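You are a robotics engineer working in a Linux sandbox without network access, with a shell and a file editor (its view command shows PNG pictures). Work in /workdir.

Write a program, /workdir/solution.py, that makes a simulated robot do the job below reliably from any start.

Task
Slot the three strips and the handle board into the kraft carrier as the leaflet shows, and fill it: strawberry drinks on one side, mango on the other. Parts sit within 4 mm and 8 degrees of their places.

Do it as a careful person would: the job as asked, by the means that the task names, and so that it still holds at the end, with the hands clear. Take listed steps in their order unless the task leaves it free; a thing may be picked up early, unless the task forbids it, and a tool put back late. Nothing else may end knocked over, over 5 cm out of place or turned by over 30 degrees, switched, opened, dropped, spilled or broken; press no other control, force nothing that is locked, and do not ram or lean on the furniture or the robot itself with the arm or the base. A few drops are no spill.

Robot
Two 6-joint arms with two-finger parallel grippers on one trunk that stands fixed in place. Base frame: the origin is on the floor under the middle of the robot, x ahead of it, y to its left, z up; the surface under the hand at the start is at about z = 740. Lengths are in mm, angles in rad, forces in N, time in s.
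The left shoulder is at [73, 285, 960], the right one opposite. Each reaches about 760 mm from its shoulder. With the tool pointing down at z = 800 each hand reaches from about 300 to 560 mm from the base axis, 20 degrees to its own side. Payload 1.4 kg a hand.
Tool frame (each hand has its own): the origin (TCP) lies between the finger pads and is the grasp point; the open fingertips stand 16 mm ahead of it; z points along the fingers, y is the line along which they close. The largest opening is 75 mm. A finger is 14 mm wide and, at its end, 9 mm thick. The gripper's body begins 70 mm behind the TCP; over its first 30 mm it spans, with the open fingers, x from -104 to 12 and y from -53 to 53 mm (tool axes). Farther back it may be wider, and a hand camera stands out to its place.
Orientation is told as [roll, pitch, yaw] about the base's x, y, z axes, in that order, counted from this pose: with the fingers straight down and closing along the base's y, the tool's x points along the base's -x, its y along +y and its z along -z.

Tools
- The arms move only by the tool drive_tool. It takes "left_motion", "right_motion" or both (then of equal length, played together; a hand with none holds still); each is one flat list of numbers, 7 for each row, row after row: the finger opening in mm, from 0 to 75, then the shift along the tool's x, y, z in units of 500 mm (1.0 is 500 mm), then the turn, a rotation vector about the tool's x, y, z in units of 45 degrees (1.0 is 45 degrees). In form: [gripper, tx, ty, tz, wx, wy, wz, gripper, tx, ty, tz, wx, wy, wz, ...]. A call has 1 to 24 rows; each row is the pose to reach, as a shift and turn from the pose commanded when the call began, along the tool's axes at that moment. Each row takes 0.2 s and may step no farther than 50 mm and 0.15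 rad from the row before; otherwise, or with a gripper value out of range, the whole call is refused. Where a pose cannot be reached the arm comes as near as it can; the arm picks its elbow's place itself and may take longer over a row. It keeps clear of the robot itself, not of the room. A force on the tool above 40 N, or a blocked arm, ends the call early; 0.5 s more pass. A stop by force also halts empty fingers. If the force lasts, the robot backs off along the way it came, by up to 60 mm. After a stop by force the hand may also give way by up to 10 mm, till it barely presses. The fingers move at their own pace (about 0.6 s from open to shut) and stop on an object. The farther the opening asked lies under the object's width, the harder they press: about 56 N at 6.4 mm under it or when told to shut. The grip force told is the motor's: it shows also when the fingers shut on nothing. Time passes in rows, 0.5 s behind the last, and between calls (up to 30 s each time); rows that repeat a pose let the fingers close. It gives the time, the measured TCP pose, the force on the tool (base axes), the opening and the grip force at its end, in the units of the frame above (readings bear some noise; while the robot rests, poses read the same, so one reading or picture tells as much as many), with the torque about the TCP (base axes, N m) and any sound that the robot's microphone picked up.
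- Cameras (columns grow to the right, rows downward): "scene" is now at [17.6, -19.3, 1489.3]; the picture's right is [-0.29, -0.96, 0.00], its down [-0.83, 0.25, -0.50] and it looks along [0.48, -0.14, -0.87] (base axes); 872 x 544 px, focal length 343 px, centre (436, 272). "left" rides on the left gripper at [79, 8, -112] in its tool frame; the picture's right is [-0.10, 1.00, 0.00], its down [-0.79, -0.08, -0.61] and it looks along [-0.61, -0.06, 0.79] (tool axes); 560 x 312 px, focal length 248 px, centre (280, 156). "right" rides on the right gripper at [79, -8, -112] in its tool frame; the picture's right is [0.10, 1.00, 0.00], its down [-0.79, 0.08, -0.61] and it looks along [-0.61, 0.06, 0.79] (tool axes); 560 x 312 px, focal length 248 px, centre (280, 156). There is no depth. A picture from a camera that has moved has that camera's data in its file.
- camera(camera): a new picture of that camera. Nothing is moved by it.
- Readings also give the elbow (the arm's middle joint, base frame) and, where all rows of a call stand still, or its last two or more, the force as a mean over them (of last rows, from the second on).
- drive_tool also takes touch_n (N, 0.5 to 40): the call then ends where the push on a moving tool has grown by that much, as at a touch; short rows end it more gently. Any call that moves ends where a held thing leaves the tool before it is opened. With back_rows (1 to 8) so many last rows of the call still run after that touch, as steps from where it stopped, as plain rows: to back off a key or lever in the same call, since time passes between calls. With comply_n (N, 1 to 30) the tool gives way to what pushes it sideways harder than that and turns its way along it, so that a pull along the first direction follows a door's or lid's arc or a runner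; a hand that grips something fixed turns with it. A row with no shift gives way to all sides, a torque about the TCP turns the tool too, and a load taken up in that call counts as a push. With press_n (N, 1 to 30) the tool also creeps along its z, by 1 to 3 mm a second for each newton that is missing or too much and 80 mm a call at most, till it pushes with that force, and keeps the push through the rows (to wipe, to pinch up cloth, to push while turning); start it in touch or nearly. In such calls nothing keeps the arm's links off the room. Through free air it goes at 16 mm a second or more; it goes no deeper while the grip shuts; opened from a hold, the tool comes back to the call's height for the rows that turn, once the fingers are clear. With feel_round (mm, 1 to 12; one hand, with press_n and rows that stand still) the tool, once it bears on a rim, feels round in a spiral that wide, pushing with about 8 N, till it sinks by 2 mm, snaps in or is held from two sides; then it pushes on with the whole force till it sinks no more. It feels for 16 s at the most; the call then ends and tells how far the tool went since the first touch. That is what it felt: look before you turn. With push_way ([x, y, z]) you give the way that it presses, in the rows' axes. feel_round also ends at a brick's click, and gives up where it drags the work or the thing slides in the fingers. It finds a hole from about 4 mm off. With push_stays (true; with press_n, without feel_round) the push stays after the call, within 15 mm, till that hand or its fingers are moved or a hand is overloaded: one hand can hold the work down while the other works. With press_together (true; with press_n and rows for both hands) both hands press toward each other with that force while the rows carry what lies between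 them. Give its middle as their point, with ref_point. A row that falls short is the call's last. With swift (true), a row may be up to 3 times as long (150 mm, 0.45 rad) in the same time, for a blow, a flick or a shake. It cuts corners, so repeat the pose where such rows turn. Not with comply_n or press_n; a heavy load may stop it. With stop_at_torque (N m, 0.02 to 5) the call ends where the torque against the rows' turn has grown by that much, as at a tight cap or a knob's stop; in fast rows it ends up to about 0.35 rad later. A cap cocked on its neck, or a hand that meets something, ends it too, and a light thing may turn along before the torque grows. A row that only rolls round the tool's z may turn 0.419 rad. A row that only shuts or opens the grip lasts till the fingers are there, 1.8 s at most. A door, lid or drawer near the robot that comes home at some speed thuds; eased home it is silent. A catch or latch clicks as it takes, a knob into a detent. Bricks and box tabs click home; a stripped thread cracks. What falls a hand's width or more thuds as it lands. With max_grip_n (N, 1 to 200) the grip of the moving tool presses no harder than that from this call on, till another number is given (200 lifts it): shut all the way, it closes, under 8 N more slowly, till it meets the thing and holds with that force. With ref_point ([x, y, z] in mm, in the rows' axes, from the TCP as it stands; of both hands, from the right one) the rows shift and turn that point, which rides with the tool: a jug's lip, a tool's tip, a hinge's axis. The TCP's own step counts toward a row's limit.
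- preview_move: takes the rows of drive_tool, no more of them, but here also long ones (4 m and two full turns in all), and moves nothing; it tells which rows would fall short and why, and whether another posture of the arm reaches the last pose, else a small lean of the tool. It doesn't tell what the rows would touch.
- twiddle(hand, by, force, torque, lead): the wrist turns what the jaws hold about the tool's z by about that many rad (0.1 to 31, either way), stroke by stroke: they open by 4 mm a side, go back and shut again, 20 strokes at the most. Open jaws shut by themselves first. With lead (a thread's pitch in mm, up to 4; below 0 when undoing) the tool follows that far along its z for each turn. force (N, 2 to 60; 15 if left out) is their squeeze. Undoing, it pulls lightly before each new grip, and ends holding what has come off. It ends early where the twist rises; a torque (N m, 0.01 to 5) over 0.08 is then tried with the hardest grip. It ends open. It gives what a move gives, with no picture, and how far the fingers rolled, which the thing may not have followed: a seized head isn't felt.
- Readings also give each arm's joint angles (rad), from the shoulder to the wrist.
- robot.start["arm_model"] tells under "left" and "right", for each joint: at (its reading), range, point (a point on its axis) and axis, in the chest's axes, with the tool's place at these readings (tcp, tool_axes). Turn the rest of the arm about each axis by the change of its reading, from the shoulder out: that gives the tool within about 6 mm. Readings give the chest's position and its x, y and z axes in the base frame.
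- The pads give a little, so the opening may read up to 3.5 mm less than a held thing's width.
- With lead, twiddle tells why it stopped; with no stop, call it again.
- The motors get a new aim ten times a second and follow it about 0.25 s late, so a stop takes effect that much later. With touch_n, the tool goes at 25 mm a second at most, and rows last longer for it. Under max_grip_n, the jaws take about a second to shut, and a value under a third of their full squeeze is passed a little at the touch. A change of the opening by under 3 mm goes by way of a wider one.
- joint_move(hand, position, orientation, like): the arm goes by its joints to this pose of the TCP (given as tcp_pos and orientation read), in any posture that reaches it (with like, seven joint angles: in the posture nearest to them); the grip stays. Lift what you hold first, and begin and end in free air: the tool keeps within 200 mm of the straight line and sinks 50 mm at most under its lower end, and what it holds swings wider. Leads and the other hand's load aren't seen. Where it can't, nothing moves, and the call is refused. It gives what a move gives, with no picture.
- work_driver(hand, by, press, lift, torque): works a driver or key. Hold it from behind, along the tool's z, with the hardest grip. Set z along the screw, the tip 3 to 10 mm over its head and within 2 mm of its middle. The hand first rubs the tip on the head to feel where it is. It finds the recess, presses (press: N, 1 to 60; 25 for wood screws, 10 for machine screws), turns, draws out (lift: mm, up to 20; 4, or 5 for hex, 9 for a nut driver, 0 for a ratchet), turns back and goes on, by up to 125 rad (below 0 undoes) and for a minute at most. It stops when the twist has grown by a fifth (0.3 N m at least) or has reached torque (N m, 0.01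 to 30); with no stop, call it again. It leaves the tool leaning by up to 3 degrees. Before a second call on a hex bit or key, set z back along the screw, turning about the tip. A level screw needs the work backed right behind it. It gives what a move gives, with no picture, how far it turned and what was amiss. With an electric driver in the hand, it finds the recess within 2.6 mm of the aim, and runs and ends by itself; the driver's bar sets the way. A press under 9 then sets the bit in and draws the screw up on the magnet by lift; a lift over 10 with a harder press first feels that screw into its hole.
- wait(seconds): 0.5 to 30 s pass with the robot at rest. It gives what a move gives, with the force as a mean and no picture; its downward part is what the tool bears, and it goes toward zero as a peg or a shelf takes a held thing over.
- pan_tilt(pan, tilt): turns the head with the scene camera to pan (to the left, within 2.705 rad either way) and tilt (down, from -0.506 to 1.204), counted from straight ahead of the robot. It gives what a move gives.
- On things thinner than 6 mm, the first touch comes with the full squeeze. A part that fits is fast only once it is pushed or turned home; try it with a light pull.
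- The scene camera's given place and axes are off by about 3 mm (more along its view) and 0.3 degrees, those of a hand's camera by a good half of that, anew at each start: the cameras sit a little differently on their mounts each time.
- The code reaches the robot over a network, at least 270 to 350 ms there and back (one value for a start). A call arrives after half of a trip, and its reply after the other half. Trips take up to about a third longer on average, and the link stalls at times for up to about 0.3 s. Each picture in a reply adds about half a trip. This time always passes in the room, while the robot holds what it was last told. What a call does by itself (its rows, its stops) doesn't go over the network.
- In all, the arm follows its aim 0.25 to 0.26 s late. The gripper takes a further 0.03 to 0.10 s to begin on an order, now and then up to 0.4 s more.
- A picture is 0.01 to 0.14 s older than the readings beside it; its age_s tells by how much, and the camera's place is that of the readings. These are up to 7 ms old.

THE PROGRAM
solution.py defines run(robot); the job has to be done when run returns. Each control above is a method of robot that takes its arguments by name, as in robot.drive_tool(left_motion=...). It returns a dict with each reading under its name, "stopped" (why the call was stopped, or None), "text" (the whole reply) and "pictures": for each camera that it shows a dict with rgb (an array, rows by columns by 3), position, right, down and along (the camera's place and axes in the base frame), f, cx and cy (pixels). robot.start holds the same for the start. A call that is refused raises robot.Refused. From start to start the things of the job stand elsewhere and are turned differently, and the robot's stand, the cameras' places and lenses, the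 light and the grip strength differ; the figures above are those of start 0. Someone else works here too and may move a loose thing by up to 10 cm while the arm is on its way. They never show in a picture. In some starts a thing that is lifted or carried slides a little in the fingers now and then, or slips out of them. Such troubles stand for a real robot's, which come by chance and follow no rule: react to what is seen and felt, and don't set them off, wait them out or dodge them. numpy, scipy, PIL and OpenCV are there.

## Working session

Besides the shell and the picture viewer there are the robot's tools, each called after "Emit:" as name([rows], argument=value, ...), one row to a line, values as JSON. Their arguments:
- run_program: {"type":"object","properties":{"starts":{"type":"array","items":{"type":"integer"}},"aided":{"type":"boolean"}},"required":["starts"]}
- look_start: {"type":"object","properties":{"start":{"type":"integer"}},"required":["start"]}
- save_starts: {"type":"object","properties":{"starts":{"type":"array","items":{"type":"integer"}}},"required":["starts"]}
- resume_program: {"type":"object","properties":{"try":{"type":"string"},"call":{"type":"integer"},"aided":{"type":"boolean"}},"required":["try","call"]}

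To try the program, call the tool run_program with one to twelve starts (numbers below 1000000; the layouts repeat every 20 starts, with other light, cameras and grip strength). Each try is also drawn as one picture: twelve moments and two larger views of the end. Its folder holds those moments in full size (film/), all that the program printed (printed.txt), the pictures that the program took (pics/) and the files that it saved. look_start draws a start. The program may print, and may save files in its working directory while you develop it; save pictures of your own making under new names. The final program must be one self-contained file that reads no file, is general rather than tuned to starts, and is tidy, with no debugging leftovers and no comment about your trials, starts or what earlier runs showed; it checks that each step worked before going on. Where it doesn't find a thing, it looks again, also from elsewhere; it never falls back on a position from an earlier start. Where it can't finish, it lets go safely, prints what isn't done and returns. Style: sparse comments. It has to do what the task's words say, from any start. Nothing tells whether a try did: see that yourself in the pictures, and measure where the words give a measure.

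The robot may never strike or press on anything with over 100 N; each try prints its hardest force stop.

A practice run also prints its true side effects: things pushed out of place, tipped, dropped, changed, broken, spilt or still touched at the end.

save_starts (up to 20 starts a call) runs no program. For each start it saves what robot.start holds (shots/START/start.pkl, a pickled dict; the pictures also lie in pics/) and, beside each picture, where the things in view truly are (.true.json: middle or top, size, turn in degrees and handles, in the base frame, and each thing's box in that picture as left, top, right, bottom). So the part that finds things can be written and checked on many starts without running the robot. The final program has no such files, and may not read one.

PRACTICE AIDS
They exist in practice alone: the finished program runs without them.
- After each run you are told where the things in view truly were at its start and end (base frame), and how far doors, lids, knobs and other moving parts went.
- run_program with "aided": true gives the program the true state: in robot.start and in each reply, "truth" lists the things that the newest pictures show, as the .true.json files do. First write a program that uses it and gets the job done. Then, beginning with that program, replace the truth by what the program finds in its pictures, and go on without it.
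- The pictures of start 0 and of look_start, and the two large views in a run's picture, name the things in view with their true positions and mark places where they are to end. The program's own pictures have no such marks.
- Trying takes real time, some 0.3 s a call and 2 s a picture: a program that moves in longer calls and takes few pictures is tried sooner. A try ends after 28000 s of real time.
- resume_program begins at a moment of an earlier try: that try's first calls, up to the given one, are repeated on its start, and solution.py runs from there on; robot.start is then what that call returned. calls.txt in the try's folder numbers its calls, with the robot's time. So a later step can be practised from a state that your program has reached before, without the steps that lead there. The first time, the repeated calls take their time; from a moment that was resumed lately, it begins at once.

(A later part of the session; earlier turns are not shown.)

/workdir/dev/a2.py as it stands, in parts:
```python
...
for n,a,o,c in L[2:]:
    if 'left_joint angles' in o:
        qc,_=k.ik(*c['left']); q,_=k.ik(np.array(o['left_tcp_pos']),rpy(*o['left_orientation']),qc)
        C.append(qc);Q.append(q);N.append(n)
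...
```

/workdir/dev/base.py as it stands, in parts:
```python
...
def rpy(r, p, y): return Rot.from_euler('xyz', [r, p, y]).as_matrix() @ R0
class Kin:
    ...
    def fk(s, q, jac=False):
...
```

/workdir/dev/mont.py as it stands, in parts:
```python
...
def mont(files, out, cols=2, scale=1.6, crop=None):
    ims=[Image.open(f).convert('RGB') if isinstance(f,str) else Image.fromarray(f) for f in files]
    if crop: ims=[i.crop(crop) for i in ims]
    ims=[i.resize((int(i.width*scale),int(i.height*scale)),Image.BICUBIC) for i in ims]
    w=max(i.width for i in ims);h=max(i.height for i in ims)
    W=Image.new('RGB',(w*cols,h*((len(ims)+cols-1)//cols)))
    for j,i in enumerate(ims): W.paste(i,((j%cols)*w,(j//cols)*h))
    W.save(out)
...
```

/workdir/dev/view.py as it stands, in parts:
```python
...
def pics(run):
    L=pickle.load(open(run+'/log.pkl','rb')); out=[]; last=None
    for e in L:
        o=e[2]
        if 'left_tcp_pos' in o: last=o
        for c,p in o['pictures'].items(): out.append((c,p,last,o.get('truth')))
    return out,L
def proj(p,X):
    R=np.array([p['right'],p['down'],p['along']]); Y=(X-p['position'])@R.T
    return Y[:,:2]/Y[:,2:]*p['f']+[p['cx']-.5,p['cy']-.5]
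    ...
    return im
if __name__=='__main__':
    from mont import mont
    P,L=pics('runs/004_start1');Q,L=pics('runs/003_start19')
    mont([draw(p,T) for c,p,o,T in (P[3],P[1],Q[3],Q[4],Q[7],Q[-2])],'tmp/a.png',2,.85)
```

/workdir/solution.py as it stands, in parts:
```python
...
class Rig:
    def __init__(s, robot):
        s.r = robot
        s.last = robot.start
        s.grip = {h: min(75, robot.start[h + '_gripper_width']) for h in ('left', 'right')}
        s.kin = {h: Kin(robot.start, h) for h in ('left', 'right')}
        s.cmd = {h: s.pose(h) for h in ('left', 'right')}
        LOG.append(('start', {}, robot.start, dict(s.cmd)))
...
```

View /workdir/tmp/a.png

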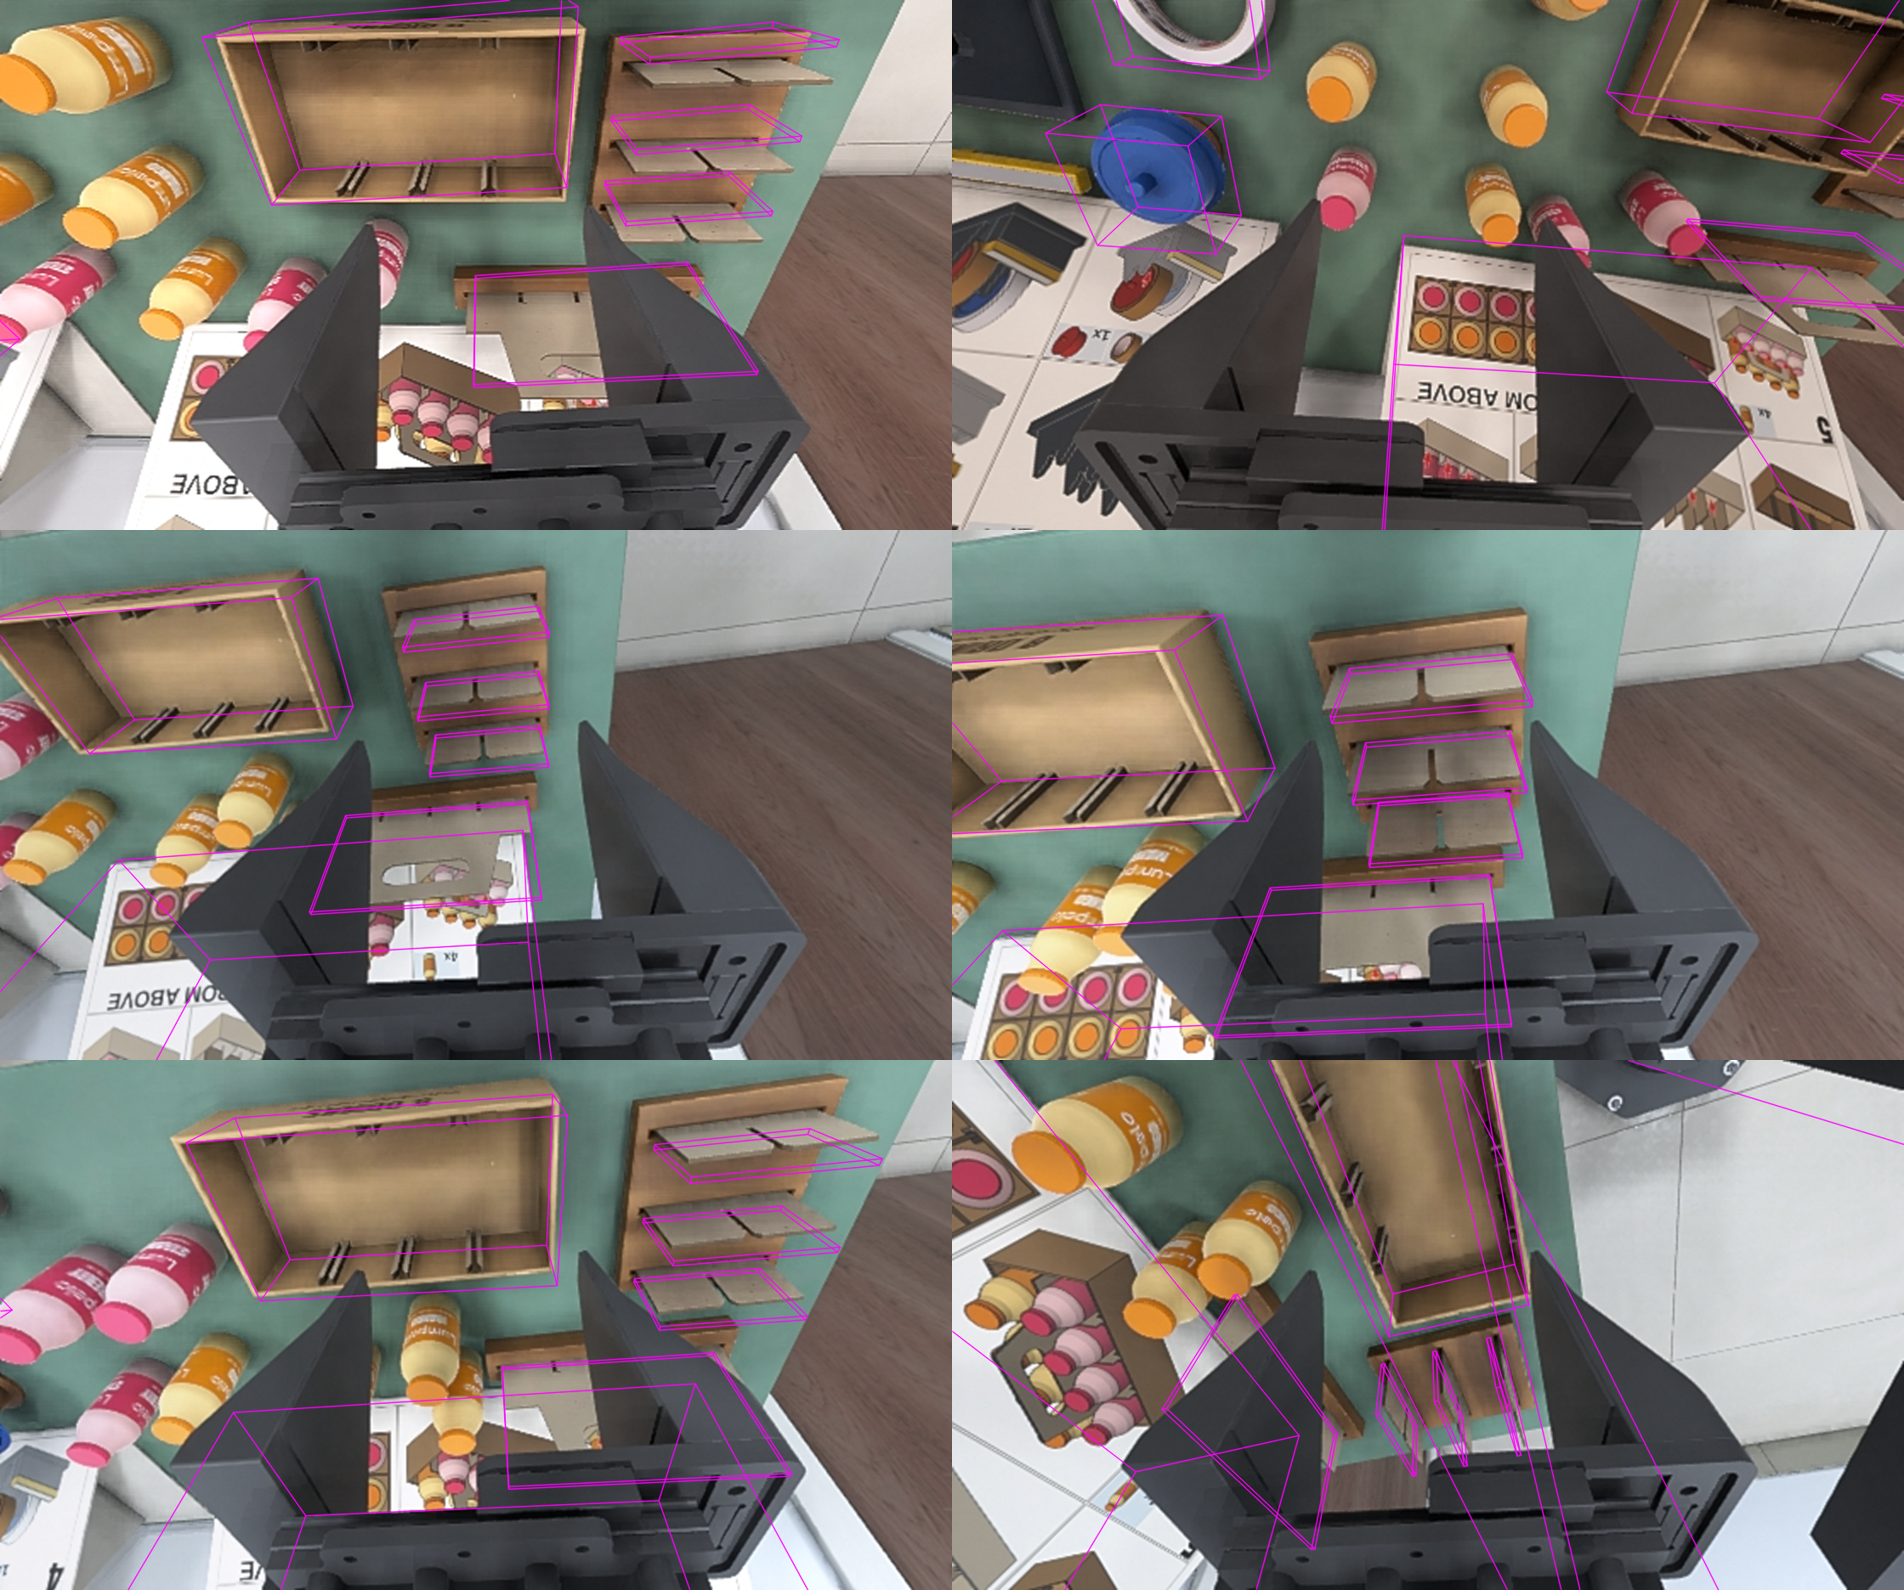

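```bash
cd /workdir; mkdir -p src; cat > src/geom.py <<'EOF'
import numpy as np
import cv2
from scipy.spatial.transform import Rotation

DOWN = np.diag([-1.0, 1.0, -1.0])
X, Y, Z = np.eye(3)


def turn(v):
    return Rotation.from_rotvec(np.asarray(v, float)).as_matrix()


def turn_vector(R):
    return Rotation.from_matrix(R).as_rotvec()


def pose(p=(0, 0, 0), R=np.eye(3)):
    T = np.eye(4)
    T[:3, :3], T[:3, 3] = R, p
    return T


def inverse(T):
    return pose(-T[:3, :3].T @ T[:3, 3], T[:3, :3].T)


def apply(T, P):
    return np.asarray(P, float) @ T[:3, :3].T + T[:3, 3]


def flat(x, y, yaw, z=740.0):
    return pose((x, y, z), turn(Z * yaw))


def step(d):
    return pose(d[:3], turn(d[3:]))


def unstep(T):
    return np.r_[T[:3, 3], turn_vector(T[:3, :3])]


def yaw_of(T):
    return float(np.arctan2(T[1, 0], T[0, 0]))


def wrap(a, period=2 * np.pi):
    return (a + period / 2) % period - period / 2


def unit(v):
    return v / np.maximum(np.linalg.norm(v, axis=-1, keepdims=True), 1e-9)
EOF
cat > src/vis.py <<'EOF'


class Prism:
    """Outlines in the frame's xy plane, drawn out from z0 to z1."""

    def __init__(self, loops, z0, z1, frame=np.eye(4)):
        self.loops = [np.array(l, float) for l in loops]
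        self.a = np.vstack(self.loops)
        self.b = np.vstack([np.roll(l, -1, 0) for l in self.loops])
        self.z0, self.z1, self.frame = z0, z1, frame

    def edges(self, levels=None, uprights=True):
        lift = lambda P, z: np.c_[P, np.full(len(P), z)]
        E = [np.stack([lift(self.a, z), lift(self.b, z)], 1) for z in levels or (self.z0, self.z1)]
        if uprights:
            E.append(np.stack([lift(self.a, self.z0), lift(self.a, self.z1)], 1))
        return apply(self.frame, np.vstack(E))

    def hides(self, eye, P):
        back = inverse(self.frame)
        P, eye = apply(back, P), apply(back, eye)
        d = eye - P
        d[np.abs(d[:, 2]) < 1e-6, 2] = 1e-6
        t = np.sort(np.c_[self.z0 + .02 - P[:, 2], self.z1 - .02 - P[:, 2]] / d[:, 2:], 1)
        t0, t1 = np.maximum(t[:, 0], .4 / np.linalg.norm(d, axis=1)), np.minimum(t[:, 1], 1)
        out = np.zeros(len(P), bool)
        k = np.flatnonzero(t1 > t0)
        s, u = P[k, :2] + d[k, :2] * t0[k, None], d[k, :2] * (t1 - t0)[k, None]
        e = self.b - self.a
        w = self.a[None] - s[:, None]
        den = u[:, None, 0] * e[:, 1] - u[:, None, 1] * e[:, 0]
        den[np.abs(den) < 1e-12] = 1e-12
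        along = (w[..., 0] * e[:, 1] - w[..., 1] * e[:, 0]) / den
        across = (w[..., 0] * u[:, None, 1] - w[..., 1] * u[:, None, 0]) / den
        cut = (across >= 0) & (across < 1) & (along > 0)
        out[k] = (cut & (along < 1)).any(1) | (cut.sum(1) % 2 == 1)
        return out


def rectangle(w, d, x=0.0, y=0.0):
    return [(x - w / 2, y - d / 2), (x + w / 2, y - d / 2), (x + w / 2, y + d / 2), (x - w / 2, y + d / 2)]


class Shape:
    def __init__(self, solids, edges):
        self.solids, self.lines = solids, np.vstack(edges)

    def edges(self, eye):
        return self.lines

    def hides(self, eye, P):
        return np.any([s.hides(eye, P) for s in self.solids], 0)


class View:
    """A picture with its camera; poses given to it share the frame of self.T."""

    def __init__(self, pic):
        R = np.array([pic['right'], pic['down'], pic['along']], float).T
        self.T = pose(pic['position'], Rotation.from_matrix(R).as_matrix())
        self.f, self.c = pic['f'], np.array([pic['cx'], pic['cy']]) - .5
        self.rgb = np.ascontiguousarray(pic['rgb'][..., :3])
        self.tone = np.sqrt(self.rgb.astype(np.float32) + 8) * 22
        self.size = np.array(self.rgb.shape[1::-1])
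        self.free = np.ones(self.rgb.shape[:2], np.uint8)

    def pixels(self, P):
        C = apply(inverse(self.T), P)
        return C[..., :2] / np.maximum(C[..., 2:], 1.0) * self.f + self.c

    def rays(self, U):
        U = np.atleast_2d(U)
        return unit(np.c_[(U - self.c) / self.f, np.ones(len(U))] @ self.T[:3, :3].T)

    def on_level(self, U, z):
        d = self.rays(U)
        return self.T[:3, 3] + d * ((z - self.T[2, 3]) / np.minimum(d[:, 2], -1e-3))[:, None]

    def sample(self, image, U):
        flat_ = U.reshape(-1, U.shape[-2], 2).astype(np.float32)
        out = cv2.remap(image, flat_[..., 0], flat_[..., 1], cv2.INTER_LINEAR, borderMode=cv2.BORDER_REPLICATE)
        return out.reshape(U.shape[:-1] + image.shape[2:])

    def open_at(self, U):
        inside = ((U > 2) & (U < self.size - 3)).all(-1)
        I = np.clip(np.rint(U), 0, self.size - 1).astype(int)
        return inside & (self.free[I[..., 1], I[..., 0]] > 0)

    def unhidden(self, P, bodies):
        seen = np.ones(len(P), bool)
        for shape, T in bodies:
            back = inverse(T)
            seen &= ~shape.hides(apply(back, self.T[:3, 3]), apply(back, P))
        return seen

    def marks(self, shape, T, others=(), piece=7.0):
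        """Short visible pieces of the shape's edges: middles and half spans in the shape's frame."""
        E = shape.edges(apply(inverse(T), self.T[:3, 3]))
        depth = apply(inverse(self.T) @ T, E)[..., 2]
        size = np.linalg.norm(np.diff(self.pixels(apply(T, E)), axis=1)[:, 0], axis=1)
        n = np.where((depth.min(1) > 5) & (size > 2.5), np.clip(np.rint(size / piece), 1, 60), 0).astype(int)
        which = np.repeat(np.arange(len(E)), n)
        k = np.arange(len(which)) - np.repeat(np.cumsum(n) - n, n)
        span = (E[which, 1] - E[which, 0]) / n[which, None]
        mid, half = E[which, 0] + span * (k[:, None] + .5), span * .4
        ok = np.ones(len(mid), bool)
        for s in (-1, 1):
            P = apply(T, mid + s * half)
            ok &= self.open_at(self.pixels(P))
            ok[ok] = self.unhidden(P[ok], [(shape, T), *others])
        return mid[ok], half[ok], which[ok]

    def normals(self, T, mid, half):
        U = self.pixels(apply(T, mid))
        t = self.pixels(apply(T, mid + half)) - U
        return U, t, unit(t[:, ::-1] * [-1, 1])

    def edge_profiles(self, U, t, n, reach):
        """Edge strength across each mark, in half pixels from -reach to reach."""
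        s = np.arange(-2 * reach - 1, 2 * reach + 2) / 2
        grid = U[:, None, None] + np.linspace(-1, 1, 5)[:, None, None] * t[:, None, None] + s[:, None] * n[:, None, None]
        colour = self.sample(self.tone, grid).mean(1)
        colour = cv2.GaussianBlur(colour, (5, 1), .9)
        g = colour[:, 2:] - colour[:, :-2]
        grey = g.mean(-1, keepdims=True)
        strength = np.sqrt(grey[..., 0] ** 2 + 1.5 * ((g - grey) ** 2).sum(-1))
        return strength * self.open_at(grid[:, 2, 1:-1])

    def jacobian(self, T, mid, n):
        M = inverse(self.T) @ T
        C = apply(M, mid)
        g = np.c_[n, -(n * C[:, :2]).sum(1) / C[:, 2]] * (self.f / C[:, 2:]) @ M[:3, :3]
        return np.c_[g, np.cross(mid, g)]

    def slope_maps(self):
        if not hasattr(self, 'slopes'):
            soft = cv2.GaussianBlur(self.tone, (0, 0), .7)
            gx, gy = (cv2.Sobel(soft, cv2.CV_32F, a, 1 - a) / 8 for a in (1, 0))
            maps = []
            for a in np.arange(12) * np.pi / 12:
                on = np.linalg.norm(gx * np.cos(a) + gy * np.sin(a), axis=2)
                off = np.linalg.norm(gy * np.cos(a) - gx * np.sin(a), axis=2)
                g = np.maximum(on - 1.5 * off, 0).astype(np.float32)
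                g = cv2.dilate(g / (g + 12), np.ones((2, 2)))
                maps.append(cv2.GaussianBlur(g - cv2.blur(g, (15, 15)), (0, 0), 1.0))
            self.slopes = np.array(maps)
        return self.slopes


def peaks(strength, reach, keep=6):
    a, b, c = strength[:, :-2], strength[:, 1:-1], strength[:, 2:]
    height = np.where((b > a) & (b >= c) & (a > 0) & (c > 0), b, 0)
    where = (np.arange(1, strength.shape[1] - 1) + .5 * (a - c) / np.minimum(a - 2 * b + c, -1e-6)) / 2 - reach
    best = np.argsort(-height, 1)[:, :keep]
    height = np.take_along_axis(height, best, 1)
    return np.where(height > 0, np.take_along_axis(where, best, 1), 1e3), height ** 2 / (height ** 2 + 36)


class Fit:
    def __init__(self, T, score, share, count, info):
        self.T, self.score, self.share, self.count, self.info = T, score, share, count, info


def refine(views, shape, T, prior, root, others=(), reaches=(5, 3, 2)):
    """Fits the pose T to the pictures' edges; root's columns are the one-sigma steps from prior."""
    fit = Fit(T, 0, 0, 0, np.zeros((6, 6)))
    weight = np.linalg.pinv(root)
    for reach in reaches:
        J, S, W = [], [], []
        for view in views:
            mid, half, _ = view.marks(shape, T, others)
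            if len(mid):
                U, t, n = view.normals(T, mid, half)
                s, w = peaks(view.edge_profiles(U, t, n, reach), reach, min(6, 2 * reach))
                J.append(view.jacobian(T, mid, n)), S.append(s), W.append(w)
        if not J:
            return fit
        J, S, W = np.vstack(J), np.vstack(S), np.vstack(W)
        A, x0 = J @ root, weight @ unstep(inverse(prior) @ T)
        x = np.zeros(root.shape[1])
        for sigma in np.geomspace(reach * .4, .5, 8):
            r = S - (A @ x)[:, None]
            like = W * np.exp(-.5 * (r / sigma) ** 2)
            like /= like.sum(1, keepdims=True) + .15
            sure, k = like.sum(1), .25 / sigma ** 2
            x += np.linalg.solve(k * A.T @ (A * sure[:, None]) + np.eye(len(x)), k * A.T @ (like * r).sum(1) - x0 - x)
        T = T @ step(root @ x)
        hit = (W * np.exp(-.5 * ((S - (A @ x)[:, None]) / .6) ** 2)).max(1)
        fit = Fit(T, hit.sum() - .3 * len(hit) - .5 * ((x0 + x) ** 2).sum(), hit.mean(), len(hit), J.T @ (J * sure[:, None]))
    return fit


def search(view, shape, T, root, others=(), reach=24, tries=4):
    """Finds a shape whose picture may lie up to reach pixels from where T puts it."""
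    mid, half, _ = view.marks(shape, T, others, 5.0)
    if len(mid) < 6:
        return Fit(T, 0, 0, 0, np.zeros((6, 6)))
    U, t, n = view.normals(T, mid, half)
    maps, centre, found = view.slope_maps() * view.free, U.mean(0), []
    pad = reach + 40
    maps = np.pad(maps, ((0, 0), (pad, pad), (pad, pad)))
    radius = np.sqrt(((U - centre) ** 2).sum(1).mean())
    notch = min(2.5 / radius, .06)
    rolls = notch * np.arange(-int(reach / view.f / notch), int(reach / view.f / notch) + 1)
    for roll in rolls:
        for zoom in (1 - notch, 1, 1 + notch):
            V = centre + zoom * (U - centre) @ turn(Z * roll)[:2, :2].T
            I = np.clip(np.rint(V), -39, view.size + 38).astype(int) + pad - reach
            kind = np.rint((np.arctan2(n[:, 1], n[:, 0]) + roll) / np.pi * 12).astype(int) % 12
            total = sum(maps[k, v:v + 2 * reach + 1, u:u + 2 * reach + 1] for k, (u, v) in zip(kind, I))
            for v, u in np.argwhere((total == cv2.dilate(total, np.ones((5, 5)))) & (total >= .7 * total.max())):
                found.append((total[v, u], V + (u - reach, v - reach)))
    found.sort(key=lambda f: -f[0])
    fits, used = [], []
    for _, V in found:
        if all(np.abs(V - other).mean() > 2.5 for other in used):
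            used.append(V)
            G = T
            for _ in range(3):
                A = np.vstack([view.jacobian(G, mid, np.tile(e, (len(mid), 1))) for e in np.eye(2)]) @ root
                x0, k = np.linalg.pinv(root) @ unstep(inverse(T) @ G), 2.0 / len(mid)
                r = (V - view.pixels(apply(G, mid))).T.ravel()
                G = G @ step(root @ np.linalg.solve(k * A.T @ A + np.eye(len(x0)), k * A.T @ r - x0))
            fits.append(refine([view], shape, G, T, root, others, (7, 5, 3, 2)))
            if len(fits) == tries:
                break
    return max(fits, key=lambda f: f.score)


def spread(T, about, shift, angle):
    """One-sigma steps of pose T, for a shift and a turn round the point about."""
    c = apply(inverse(T), about)
    root = np.zeros((6, 6))
    root[:3, :3], root[3:, 3:] = np.eye(3) * shift, np.eye(3) * angle
    root[:3, 3:] = np.cross(c, np.eye(3)).T * angle
    return root
EOF
cat > dev/t1.py <<'EOF'
import sys,time; sys.path.insert(0,'dev')
for f in ('geom','vis'): exec(open(f'src/{f}.py').read())
from view import pics; from mont import mont; from kin import Kin,rpy
def overlay(view,items,sc=3,crop=None):
    im=cv2.resize(view.rgb,None,fx=sc,fy=sc,interpolation=cv2.INTER_CUBIC)
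    for k,(shape,T) in enumerate(items):
        mid,half,_=view.marks(shape,T,[b for j,b in enumerate(items) if j!=k])
        for a,b in zip(view.pixels(apply(T,mid-half*.6)),view.pixels(apply(T,mid+half*.6))):
            cv2.line(im,tuple(np.int32(((a+.5)*sc-.5)*16)),tuple(np.int32(((b+.5)*sc-.5)*16)),[(0,0,255),(255,0,255),(0,255,255)][k%3],1,cv2.LINE_AA,4)
    return im
def carrier(w=2.5,fl=2.5):
    walls=Prism([rectangle(178,91),rectangle(178-2*w,91-2*w)],0,50)
    return Shape([walls],[walls.edges([50],False),Prism([rectangle(178,91)],0,50).edges([0]),Prism([rectangle(178-2*w,91-2*w)],fl,50).edges([fl])])
def truepose(T,name):
    return [flat(t['centre'][0],t['centre'][1],np.radians(t['yaw']),t['foot_top_z'][0]) for t in T if t['name']==name]
def tool(o,h): return pose(o[h+'_tcp_pos'],rpy(*o[h+'_orientation']))
if __name__=='__main__':
  np.set_printoptions(suppress=True,precision=2,linewidth=160)
  ims=[]
  for run in ('runs/003_start19','runs/004_start1'):
    P,L=pics(run); C=truepose(P[0][3],'kraft drinks carrier')[0]; sh=carrier(); k=Kin(L[0][2],'left')
    for c,p,o,_ in P[3:]:
        if c!='left': continue
        v=View(p); H=tool(o,c); t0=time.time()
        v.free=cv2.erode((cv2.blur(v.rgb,(3,3)).astype(int)@[1,1,1]>230).astype(np.uint8)|(np.arange(312)[:,None]<100),np.ones((3,3)))
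        f=search(v,sh,C,spread(C,H[:3,3],5,.05),reach=26)
        Ht=C@inverse(f.T)@H
        q=np.array(o['left_joint angles'])[k.use]; J=k.fk(q,True)[2]
        e=np.r_[Ht[:3,3]-H[:3,3],turn_vector(Ht[:3,:3]@H[:3,:3].T)]
        print('%.2f %3d %.2fs'%(f.share,f.count,time.time()-t0),e[:3],np.degrees(e[3:]),np.linalg.solve(J,e)*1000)
        ims.append(overlay(v,[(sh,f.T)]))
  mont([ims[1],ims[3],ims[5],ims[8]],'tmp/a.png',2,1,(0,0,1000,700))
EOF
python3 dev/t1.py
```

```text
0.82 181 1.76s [2.38 1.23 5.32] [ 1.81 -1.78 -1.11] [ 12.78  -9.32 -10.94   3.42  40.93  -6.98]
0.77 155 0.57s [3.59 3.15 2.54] [ 1.11 -1.41 -1.39] [  2.79  -8.94   0.42  -6.88  27.06 -21.62]
0.79 152 0.41s [3.48 3.21 3.04] [ 1.32 -1.38 -1.24] [  3.79  -8.76  -1.89  -2.88  30.47 -17.73]
0.77 212 0.50s [ 2.72 -0.28  1.57] [ 1.71 -2.02 -1.12] [ 13.29  20.88 -53.91  22.96  44.92  -6.87]
0.76 224 0.54s [ 2.93 -0.03  1.67] [ 1.69 -2.   -1.09] [ 12.35  27.78 -68.4   30.92  44.64  -7.15]
0.77 219 0.36s [2.85 0.06 0.86] [ 1.6  -1.97 -1.08] [ 11.79  17.84 -44.89  17.3   43.14  -7.75]
0.72 133 0.34s [-1.21  0.99  1.42] [ 1.11 -2.02 -1.37] [ 11.83 -30.81  47.07 -31.31  37.42 -11.65]
0.80 231 0.69s [-5.14  0.37  1.46] [-1.04  0.86  3.01] [ -7.09 -22.6   29.22  -7.42 -23.47  45.56]
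0.75 221 0.74s [-6.83 -1.13  1.33] [-0.87  0.94  2.59] [  0.75 -19.96  26.02  -3.65 -20.88  46.59]
0.79 240 0.62s [-6.48 -1.08  1.59] [-0.72  0.92  2.8 ] [  0.02 -18.87  23.79  -1.44 -20.06  48.86]
0.80 201 0.33s [-4.66 -0.81  1.09] [-0.89  0.88  3.14] [ -5.74 -15.61  20.53  -3.1  -23.72  48.24]
0.78 229 0.55s [-6.45 -1.04  1.21] [-0.86  0.94  2.72] [ -1.   -18.45  24.77  -3.06 -22.78  46.14]
0.80 206 0.40s [-5.21 -0.67  2.07] [-0.78  0.79  2.95] [ -3.7  -20.22  23.98  -3.89 -21.29  46.95]
0.79 222 0.50s [-6.26 -1.67  1.98] [-0.88  0.84  2.8 ] [  0.16 -19.63  23.45  -3.41 -21.84  48.77]
0.78 225 0.41s [-5.34 -0.03  0.89] [-0.97  0.92  3.01] [ -5.84 -18.81  26.    -5.18 -23.73  46.54]
0.82 206 0.53s [-5.1  -0.04  1.89] [-0.53  0.94  2.98] [ -3.61 -17.03  20.01   1.38 -17.88  48.39]
0.81 208 0.53s [-5.12 -0.47  1.7 ] [-1.01  0.89  3.08] [ -6.14 -19.29  23.43  -3.38 -24.91  46.78]
0.77 226 0.42s [-6.15 -2.27  1.91] [-0.88  0.65  2.64] [  2.17 -19.66  22.61  -4.17 -20.31  47.7 ]
0.75 207 0.76s [-6.96 -0.79  1.79] [-0.82  0.93  2.76] [  0.71 -21.09  25.58  -1.43 -19.22  49.83]
0.73 156 0.54s [-4.6   0.17  0.77] [-1.22  1.62  2.72] [-10.75 -11.04  17.01   1.99 -32.03  38.87]
0.77 221 0.38s [-4.78 -0.35  1.21] [-1.04  0.84  3.2 ] [ -6.9  -19.86  26.6   -7.5  -24.73  48.2 ]
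0.80 233 0.44s [-4.48  0.1   1.23] [-0.85  0.89  2.96] [ -6.59 -17.41  23.12  -3.77 -21.75  44.92]
0.78 219 0.51s [-5.67  0.16  1.24] [-0.93  1.11  3.02] [ -5.39 -18.65  24.55  -1.8  -23.18  48.22]
0.81 221 0.54s [-3.62 -0.41  1.67] [-0.84  0.62  3.15] [ -7.7  -17.63  20.82  -4.5  -21.52  45.89]
0.72 163 0.38s [-4.43 -1.34  0.83] [-1.01  1.37  2.64] [ -6.7   -6.15   9.13   6.32 -28.63  39.47]
0.72 212 0.58s [-6.4  -0.64  2.19] [-0.79  0.99  2.75] [ -0.72 -21.73  26.01  -2.59 -19.16  48.37]
0.80 216 0.49s [-5.63  0.43  1.28] [-0.83  0.97  2.99] [ -5.15 -20.55  27.36  -4.15 -21.95  47.1 ]
0.76 228 0.42s [-6.63 -1.64  1.47] [-0.88  0.94  2.72] [  0.89 -18.78  24.21  -2.96 -21.75  48.64]
0.77 234 0.40s [-6.53 -1.02  1.5 ] [-0.85  0.99  2.75] [ -1.01 -19.07  24.32  -1.9  -22.09  47.22]
0.78 216 0.68s [-6.45 -1.57  2.15] [-0.82  0.91  2.78] [  0.3  -19.82  22.89  -1.74 -21.4   48.86]
0.83 191 0.54s [-4.49 -0.03  2.21] [-0.63  0.76  3.09] [ -4.84 -20.9   24.58  -4.76 -17.97  48.85]
0.83 219 0.57s [-5.19  0.27  1.3 ] [-0.82  0.93  3.09] [ -6.27 -19.65  26.17  -4.41 -22.23  47.35]
0.76 236 0.50s [-6.13 -1.01  1.47] [-0.96  0.84  2.76] [ -1.39 -20.87  26.73  -5.83 -22.03  46.9 ]
0.76 228 0.51s [-5.66 -0.35  0.9 ] [-0.98  0.98  2.99] [ -4.45 -18.17  24.67  -3.49 -23.34  48.16]
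0.80 198 0.47s [-5.28  0.01  1.76] [-0.59  0.89  3.07] [ -3.88 -16.86  19.46   2.43 -18.7   49.52]
0.73 243 0.48s [-6.58 -1.36  1.9 ] [-0.77  0.87  2.67] [  1.24 -19.33  22.83  -0.78 -19.41  48.11]
0.78 228 0.39s [-4.98  0.32  1.88] [-0.76  0.92  3.1 ] [ -5.78 -19.54  23.58  -1.75 -19.99  48.55]
```

View /workdir/tmp/a.png

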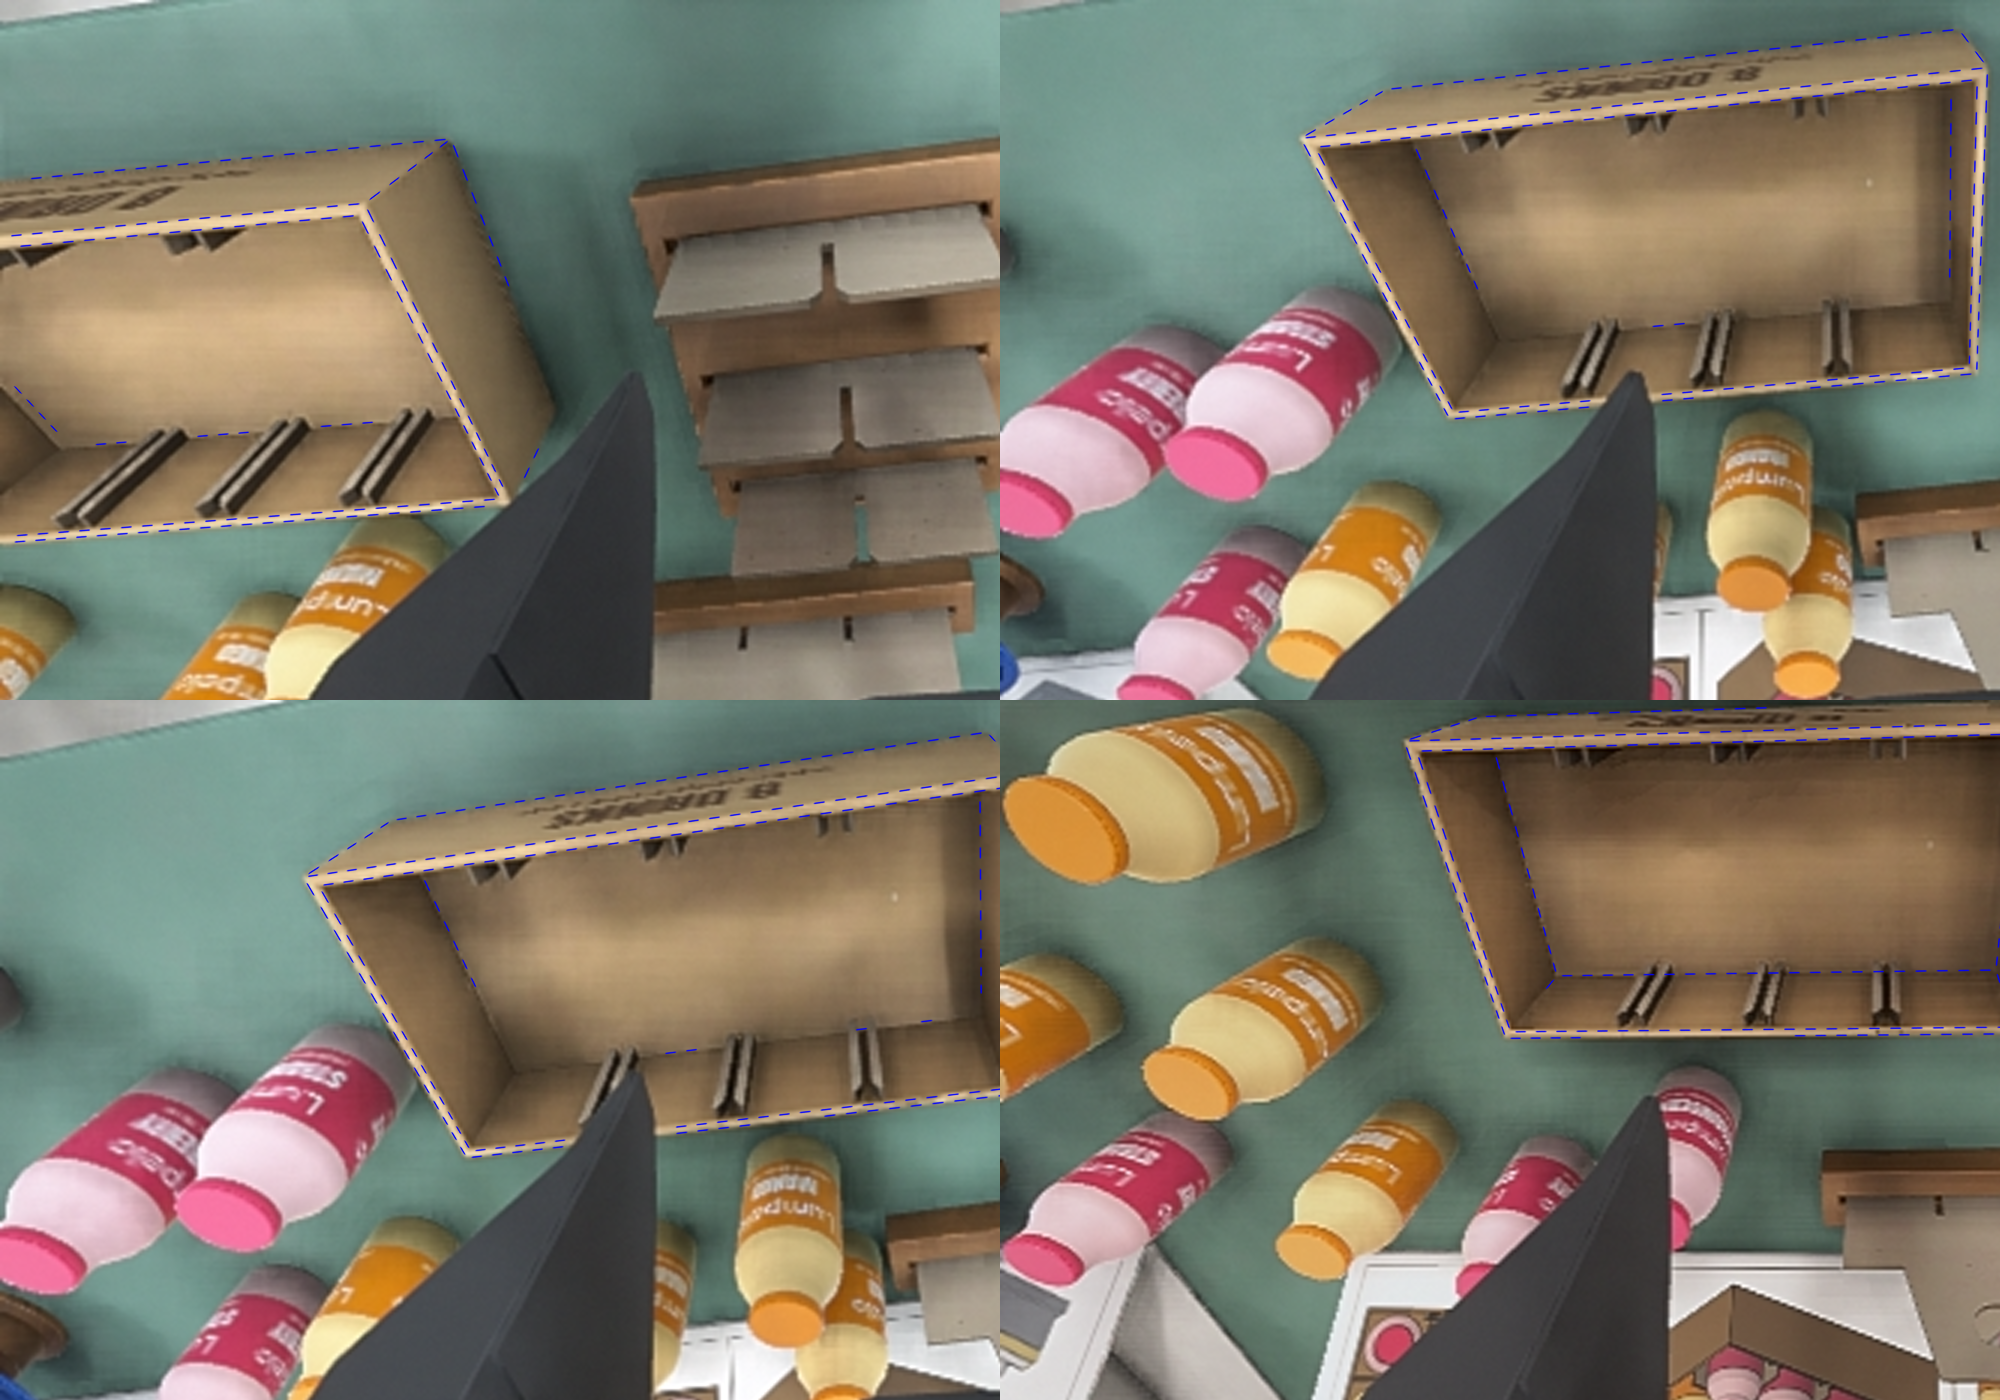

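```bash
cd /workdir; cat > src/chain.py <<'EOF'


class Chain:
    """Kinematics of one arm, for many postures at once."""

    def __init__(self, start, hand):
        model = start['arm_model'][hand]
        self.used = [i for i, a in enumerate(model['axis']) if np.linalg.norm(a) > .5]
        chest = pose(start['chest position'], Rotation.from_matrix(np.transpose(start['chest axes'])).as_matrix())
        self.at = np.array(model['at'])[self.used]
        self.low, self.high = np.array(model['range'])[self.used].T
        self.points = apply(chest, np.array(model['point'])[self.used])
        self.axes = unit(np.array(model['axis'])[self.used]) @ chest[:3, :3].T
        self.tool = chest @ pose(model['tcp'], Rotation.from_matrix(np.transpose(model['tool_axes'])).as_matrix())

    def frames(self, q):
        """Tool poses, and a point on and the direction of each joint's axis."""
        q = np.atleast_2d(q)
        T, points, axes = np.tile(np.eye(4), (len(q), 1, 1)), [], []
        for p, a, angle in zip(self.points, self.axes, (q - self.at).T):
            points.append(T[:, :3, :3] @ p + T[:, :3, 3])
            axes.append(T[:, :3, :3] @ a)
            K = np.cross(np.eye(3), a)
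            S = np.tile(np.eye(4), (len(q), 1, 1))
            S[:, :3, :3] += np.sin(angle)[:, None, None] * K + (1 - np.cos(angle))[:, None, None] * (K @ K)
            S[:, :3, 3] = p - S[:, :3, :3] @ p
            T = T @ S
        return T @ self.tool, np.stack(points, 1), np.stack(axes, 1)

    def forward(self, q):
        return self.frames(q)[0][0]

    def solve(self, goals, seed=None):
        """Joint angles for the poses, and how far inside the joints' ranges each lies (below 0: out of reach)."""
        goals = np.reshape(goals, (-1, 4, 4))
        if seed is None:
            q = np.tile([0, .6, 1.3, 1.0, np.pi / 2, 0], (len(goals), 1))
            way = apply(np.eye(4), goals[:, :3, 3]) - 170 * goals[:, :3, 2] - 44 * goals[:, :3, 0] - self.points[0]
            bearing = np.arctan2(way[:, 1], way[:, 0])
            q[:, 0] = bearing * self.axes[0, 2]
            q[:, 5] = wrap(np.arctan2(-goals[:, 0, 1], goals[:, 1, 1]) - bearing) * -self.axes[0, 2]
        else:
            q = np.array(np.broadcast_to(seed, (len(goals), 6)))
        for _ in range(30):
            T, points, axes = self.frames(q)
            miss = np.c_[goals[:, :3, 3] - T[:, :3, 3],
                         200 * turn_vector(goals[:, :3, :3] @ T[:, :3, :3].transpose(0, 2, 1))]
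            if np.abs(miss).max() < .01:
                break
            Jt = np.concatenate([np.cross(axes, T[:, None, :3, 3] - points), 200 * axes], 2)
            d = np.linalg.solve(Jt @ Jt.transpose(0, 2, 1) + 30 * np.eye(6), Jt @ miss[..., None])[..., 0]
            q = np.clip(q + d / np.maximum(1, np.abs(d).max(1, keepdims=True) / .4), self.low - .1, self.high + .1)
            q[:, 2] = np.maximum(q[:, 2], .32)
        room = np.minimum(np.minimum(q - self.low, self.high - q).min(1), (q[:, 2] - .4) / 2)
        return q, np.where(np.abs(miss).max(1) < .3, room, -1)
EOF
cat > dev/arm0.py <<'EOF'
import pickle
LOG=[]
def read_pose(o,h): return pose(o[h+'_tcp_pos'],Rotation.from_euler('xyz',o[h+'_orientation']).as_matrix()@DOWN)
def hand_pose(p,yaw,tilt=0): return pose(p,turn(Z*yaw)@turn(-Y*tilt)@DOWN)
class Arm:
    def __init__(s,robot,h):
        s.r,s.h=robot,h; s.chain=Chain(robot.start,h); s.off=np.zeros(6); s.grip=75.
        s.q=np.array(robot.start[h+'_joint angles'])[s.chain.used]; s.note(robot.start); s.qc=s.q.copy()
        s.band=np.array([5,11,7,5,8,7])*1e-3; s.bias=np.zeros(6)
    def note(s,o):
        s.o=o; s.read=read_pose(o,s.h); s.q=s.chain.solve(s.read,s.q)[0][0]
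    def true(s): return s.chain.forward(s.q+s.off)
    def send(s,qs,**k):
        for i in range(0,len(qs),20):
            part=qs[i:i+20]; B=inverse(s.chain.forward(s.qc)); rows=[]
            for T in s.chain.frames(part)[0]:
                d=unstep(B@T); rows+=[s.grip,*(d[:3]/500),*(d[3:]/(np.pi/4))]
            o=s.r.drive_tool(**{s.h+'_motion':[float(x) for x in rows]},**k)
            s.qc=part[-1].copy(); s.note(o); LOG.append(('drive',s.h,o,s.qc.copy()))
            if o['stopped']: print('STOP',o['stopped'])
    def go(s,T,fine=0,line=False,speed=30,learn=True,**k):
        qt,room=s.chain.solve(T); qt=qt[0]-s.off
        if room[0]<0: print('unreachable',T[:3,3],room,qt); return
        for it in range(fine+1):
            e=qt-s.q; sg=np.where(np.abs(e)>.0012,np.sign(e),0); q0=s.q.copy()
            A=s.true(); d=unstep(inverse(A)@T)
            if it and np.linalg.norm(d[:3])<.7 and np.linalg.norm(d[3:])<.007: break
            n=int(max(1,np.ceil(np.linalg.norm(d[:3])/speed),np.ceil(max(np.abs(e).max(),np.linalg.norm(d[3:]))/.1)))
            t=np.arange(1,n+1)[:,None]/n
            qs=s.chain.solve(np.array([A@step(d*x) for x in t]),q0+s.off+t*e)[0]-s.off if line else q0+t*e
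            s.send(qs+s.bias+sg*s.band,**k)
            moved=(np.abs(s.q-q0)>.003)&(np.sign(s.q-q0)==sg)
            r=(s.qc-s.q-s.bias-sg*s.band)*moved*learn
            s.bias+=.25*r; s.band+=.15*sg*r
        d=unstep(inverse(s.true())@T)
        print(s.h,'go',T[:3,3].round(0),'its',it,'err',d[:3].round(1),np.degrees(d[3:]).round(1),'bias',(s.bias*1e3).round(),'band',(s.band*1e3).round())
    def jaws(s,w,**k):
        s.grip=w; s.send(np.array([s.qc]*2),**k); print('jaws',s.o[s.h+'_gripper_width'],s.o[s.h+'_gripper_force'])
    def look(s,tag=''):
        o=s.r.camera(camera=s.h); LOG.append(('pic',s.h,o,tag,s.o,s.q.copy(),s.off.copy())); return View(o['pictures'][s.h]),o
    def calib(s,C):
        v,o=s.look('calib')
        v.free=cv2.erode((cv2.blur(v.rgb,(3,3)).astype(int)@[1,1,1]>230).astype(np.uint8)|(np.arange(312)[:,None]<100),np.ones((3,3)))
        v.T=s.true()@inverse(s.read)@v.T; H=s.true()
        f=search(v,CARRIER,C,spread(C,H[:3,3],5,.05),reach=26)
        s.off=s.chain.solve(C@inverse(f.T)@H,s.q)[0][0]-s.q
        print('calib',round(f.share,2),f.count,(s.off*1000).round())
def carrier(w=2.5,fl=2.5):
    walls=Prism([rectangle(178,91),rectangle(178-2*w,91-2*w)],0,50)
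    return Shape([walls],[walls.edges([50],False),Prism([rectangle(178,91)],0,50).edges([0]),Prism([rectangle(178-2*w,91-2*w)],fl,50).edges([fl])])
CARRIER=carrier()
def truepose(T,name):
    return [flat(t['centre'][0],t['centre'][1],np.radians(t['yaw']),t['foot_top_z'][0]) for t in T if t['name']==name]
def scene(robot,tag=''):
    o=robot.camera(camera='scene'); LOG.append(('pic','scene',o,tag)); return o
EOF
cat > dev/e3.py <<'EOF'
def run(robot):
    np.set_printoptions(suppress=True,linewidth=200)
    LOG.append(('start',None,robot.start))
    L,R=Arm(robot,'left'),Arm(robot,'right'); D=np.radians
    C=truepose(robot.start['truth'],'kraft drinks carrier')[0]
    L.go(hand_pose((300,60,900),0)); L.calib(C)
    L.go(hand_pose((290,40,850),0)); L.calib(C)
    L.go(hand_pose((290,100,900),D(-90),D(20))); L.calib(C)
    L.go(hand_pose((300,170,900),D(-90),D(0))); L.look()
    R.go(hand_pose((290,-150,930),D(45),D(10))); R.calib(C)
    R.go(hand_pose((290,-120,900),D(60),D(20))); R.calib(C)
    L.go(hand_pose((310,130,860),D(0),D(0)),fine=3); L.calib(C); R.look('side open')
    L.jaws(0); L.look('shut'); R.look('side shut')
    L.jaws(30); L.look('30')
    L.go(hand_pose((270,185,880),D(-90),D(15)),fine=1); L.calib(C)
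    L.jaws(20)
    L.go(hand_pose((270,185,825),D(-90),D(15)),fine=3,line=True); L.look(); R.look()
    L.go(hand_pose((270,185,793),D(-90),D(15)),fine=3,line=True); L.look(); R.look()
    L.jaws(0); L.look()
    L.go(hand_pose((270,185,880),D(-90),D(15)),line=True); L.look(); R.look(); scene(robot)
    L.go(hand_pose((290,63,880),D(0),D(15)),fine=2); L.calib(C); R.look('strip'); scene(robot)
    L.go(hand_pose((290,63,852),D(-1),D(15)),fine=4); L.look(); R.look('strip')
    R.go(hand_pose((270,-80,870),D(70),D(25))); R.look('strip')
    R.go(hand_pose((220,-120,880),D(30),D(20))); R.look('strip')
    pickle.dump(LOG,open('log.pkl','wb'))
EOF
cat src/geom.py src/chain.py src/vis.py dev/arm0.py dev/e3.py > solution.py
python3 - <<'EOF'
import pickle
exec(open('/workdir/solution.py').read())
s=pickle.load(open('/workdir/shots/1/start.pkl','rb'));D=np.radians
for h,ps in (('left',[((300,60,900),0,0),((290,100,900),-90,20),((270,185,793),-90,15),((290,63,880),0,15)]),('right',[((290,-150,930),45,10),((290,-120,900),60,20),((270,-80,870),70,25),((220,-120,880),30,20)])):
    c=Chain(s,h)
    print(c.solve(np.array([hand_pose(p,D(y),D(t)) for p,y,t in ps])))
EOF
```

```text
(array([[ 0.70101118,  0.41854199,  1.63658913,  1.08658892,  1.57075365,
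         0.7010556 ],
       [ 0.67546335,  0.07360655,  2.05942146,  0.7849541 ,  1.30057522,
        -0.86474996],
       [ 0.49861456,  0.13884492,  2.48416583,  0.39129055,  1.34146617,
        -1.05744288],
       [ 0.80080557,  0.23567021,  1.94855607,  0.77307571,  1.75764191,
         0.78351609]]), array([0.44930108, 0.7509359 , 0.57016417, 0.76281429]))
(array([[ 0.58765267,  0.03447786,  1.97447082,  0.96146069,  1.53672481,
        -0.19496659],
       [ 0.64249859, -0.01454954,  2.15903068,  0.67427071,  1.43575334,
        -0.38281804],
       [ 0.76376042,  0.0170773 ,  2.2738792 ,  0.45451664,  1.38286864,
        -0.42028801],
       [ 0.86479539, -0.19094827,  2.40079203,  0.60133913,  1.68553073,
         0.32191105]]), array([0.57442931, 0.86161929, 0.7804508 , 0.65353797]))
```

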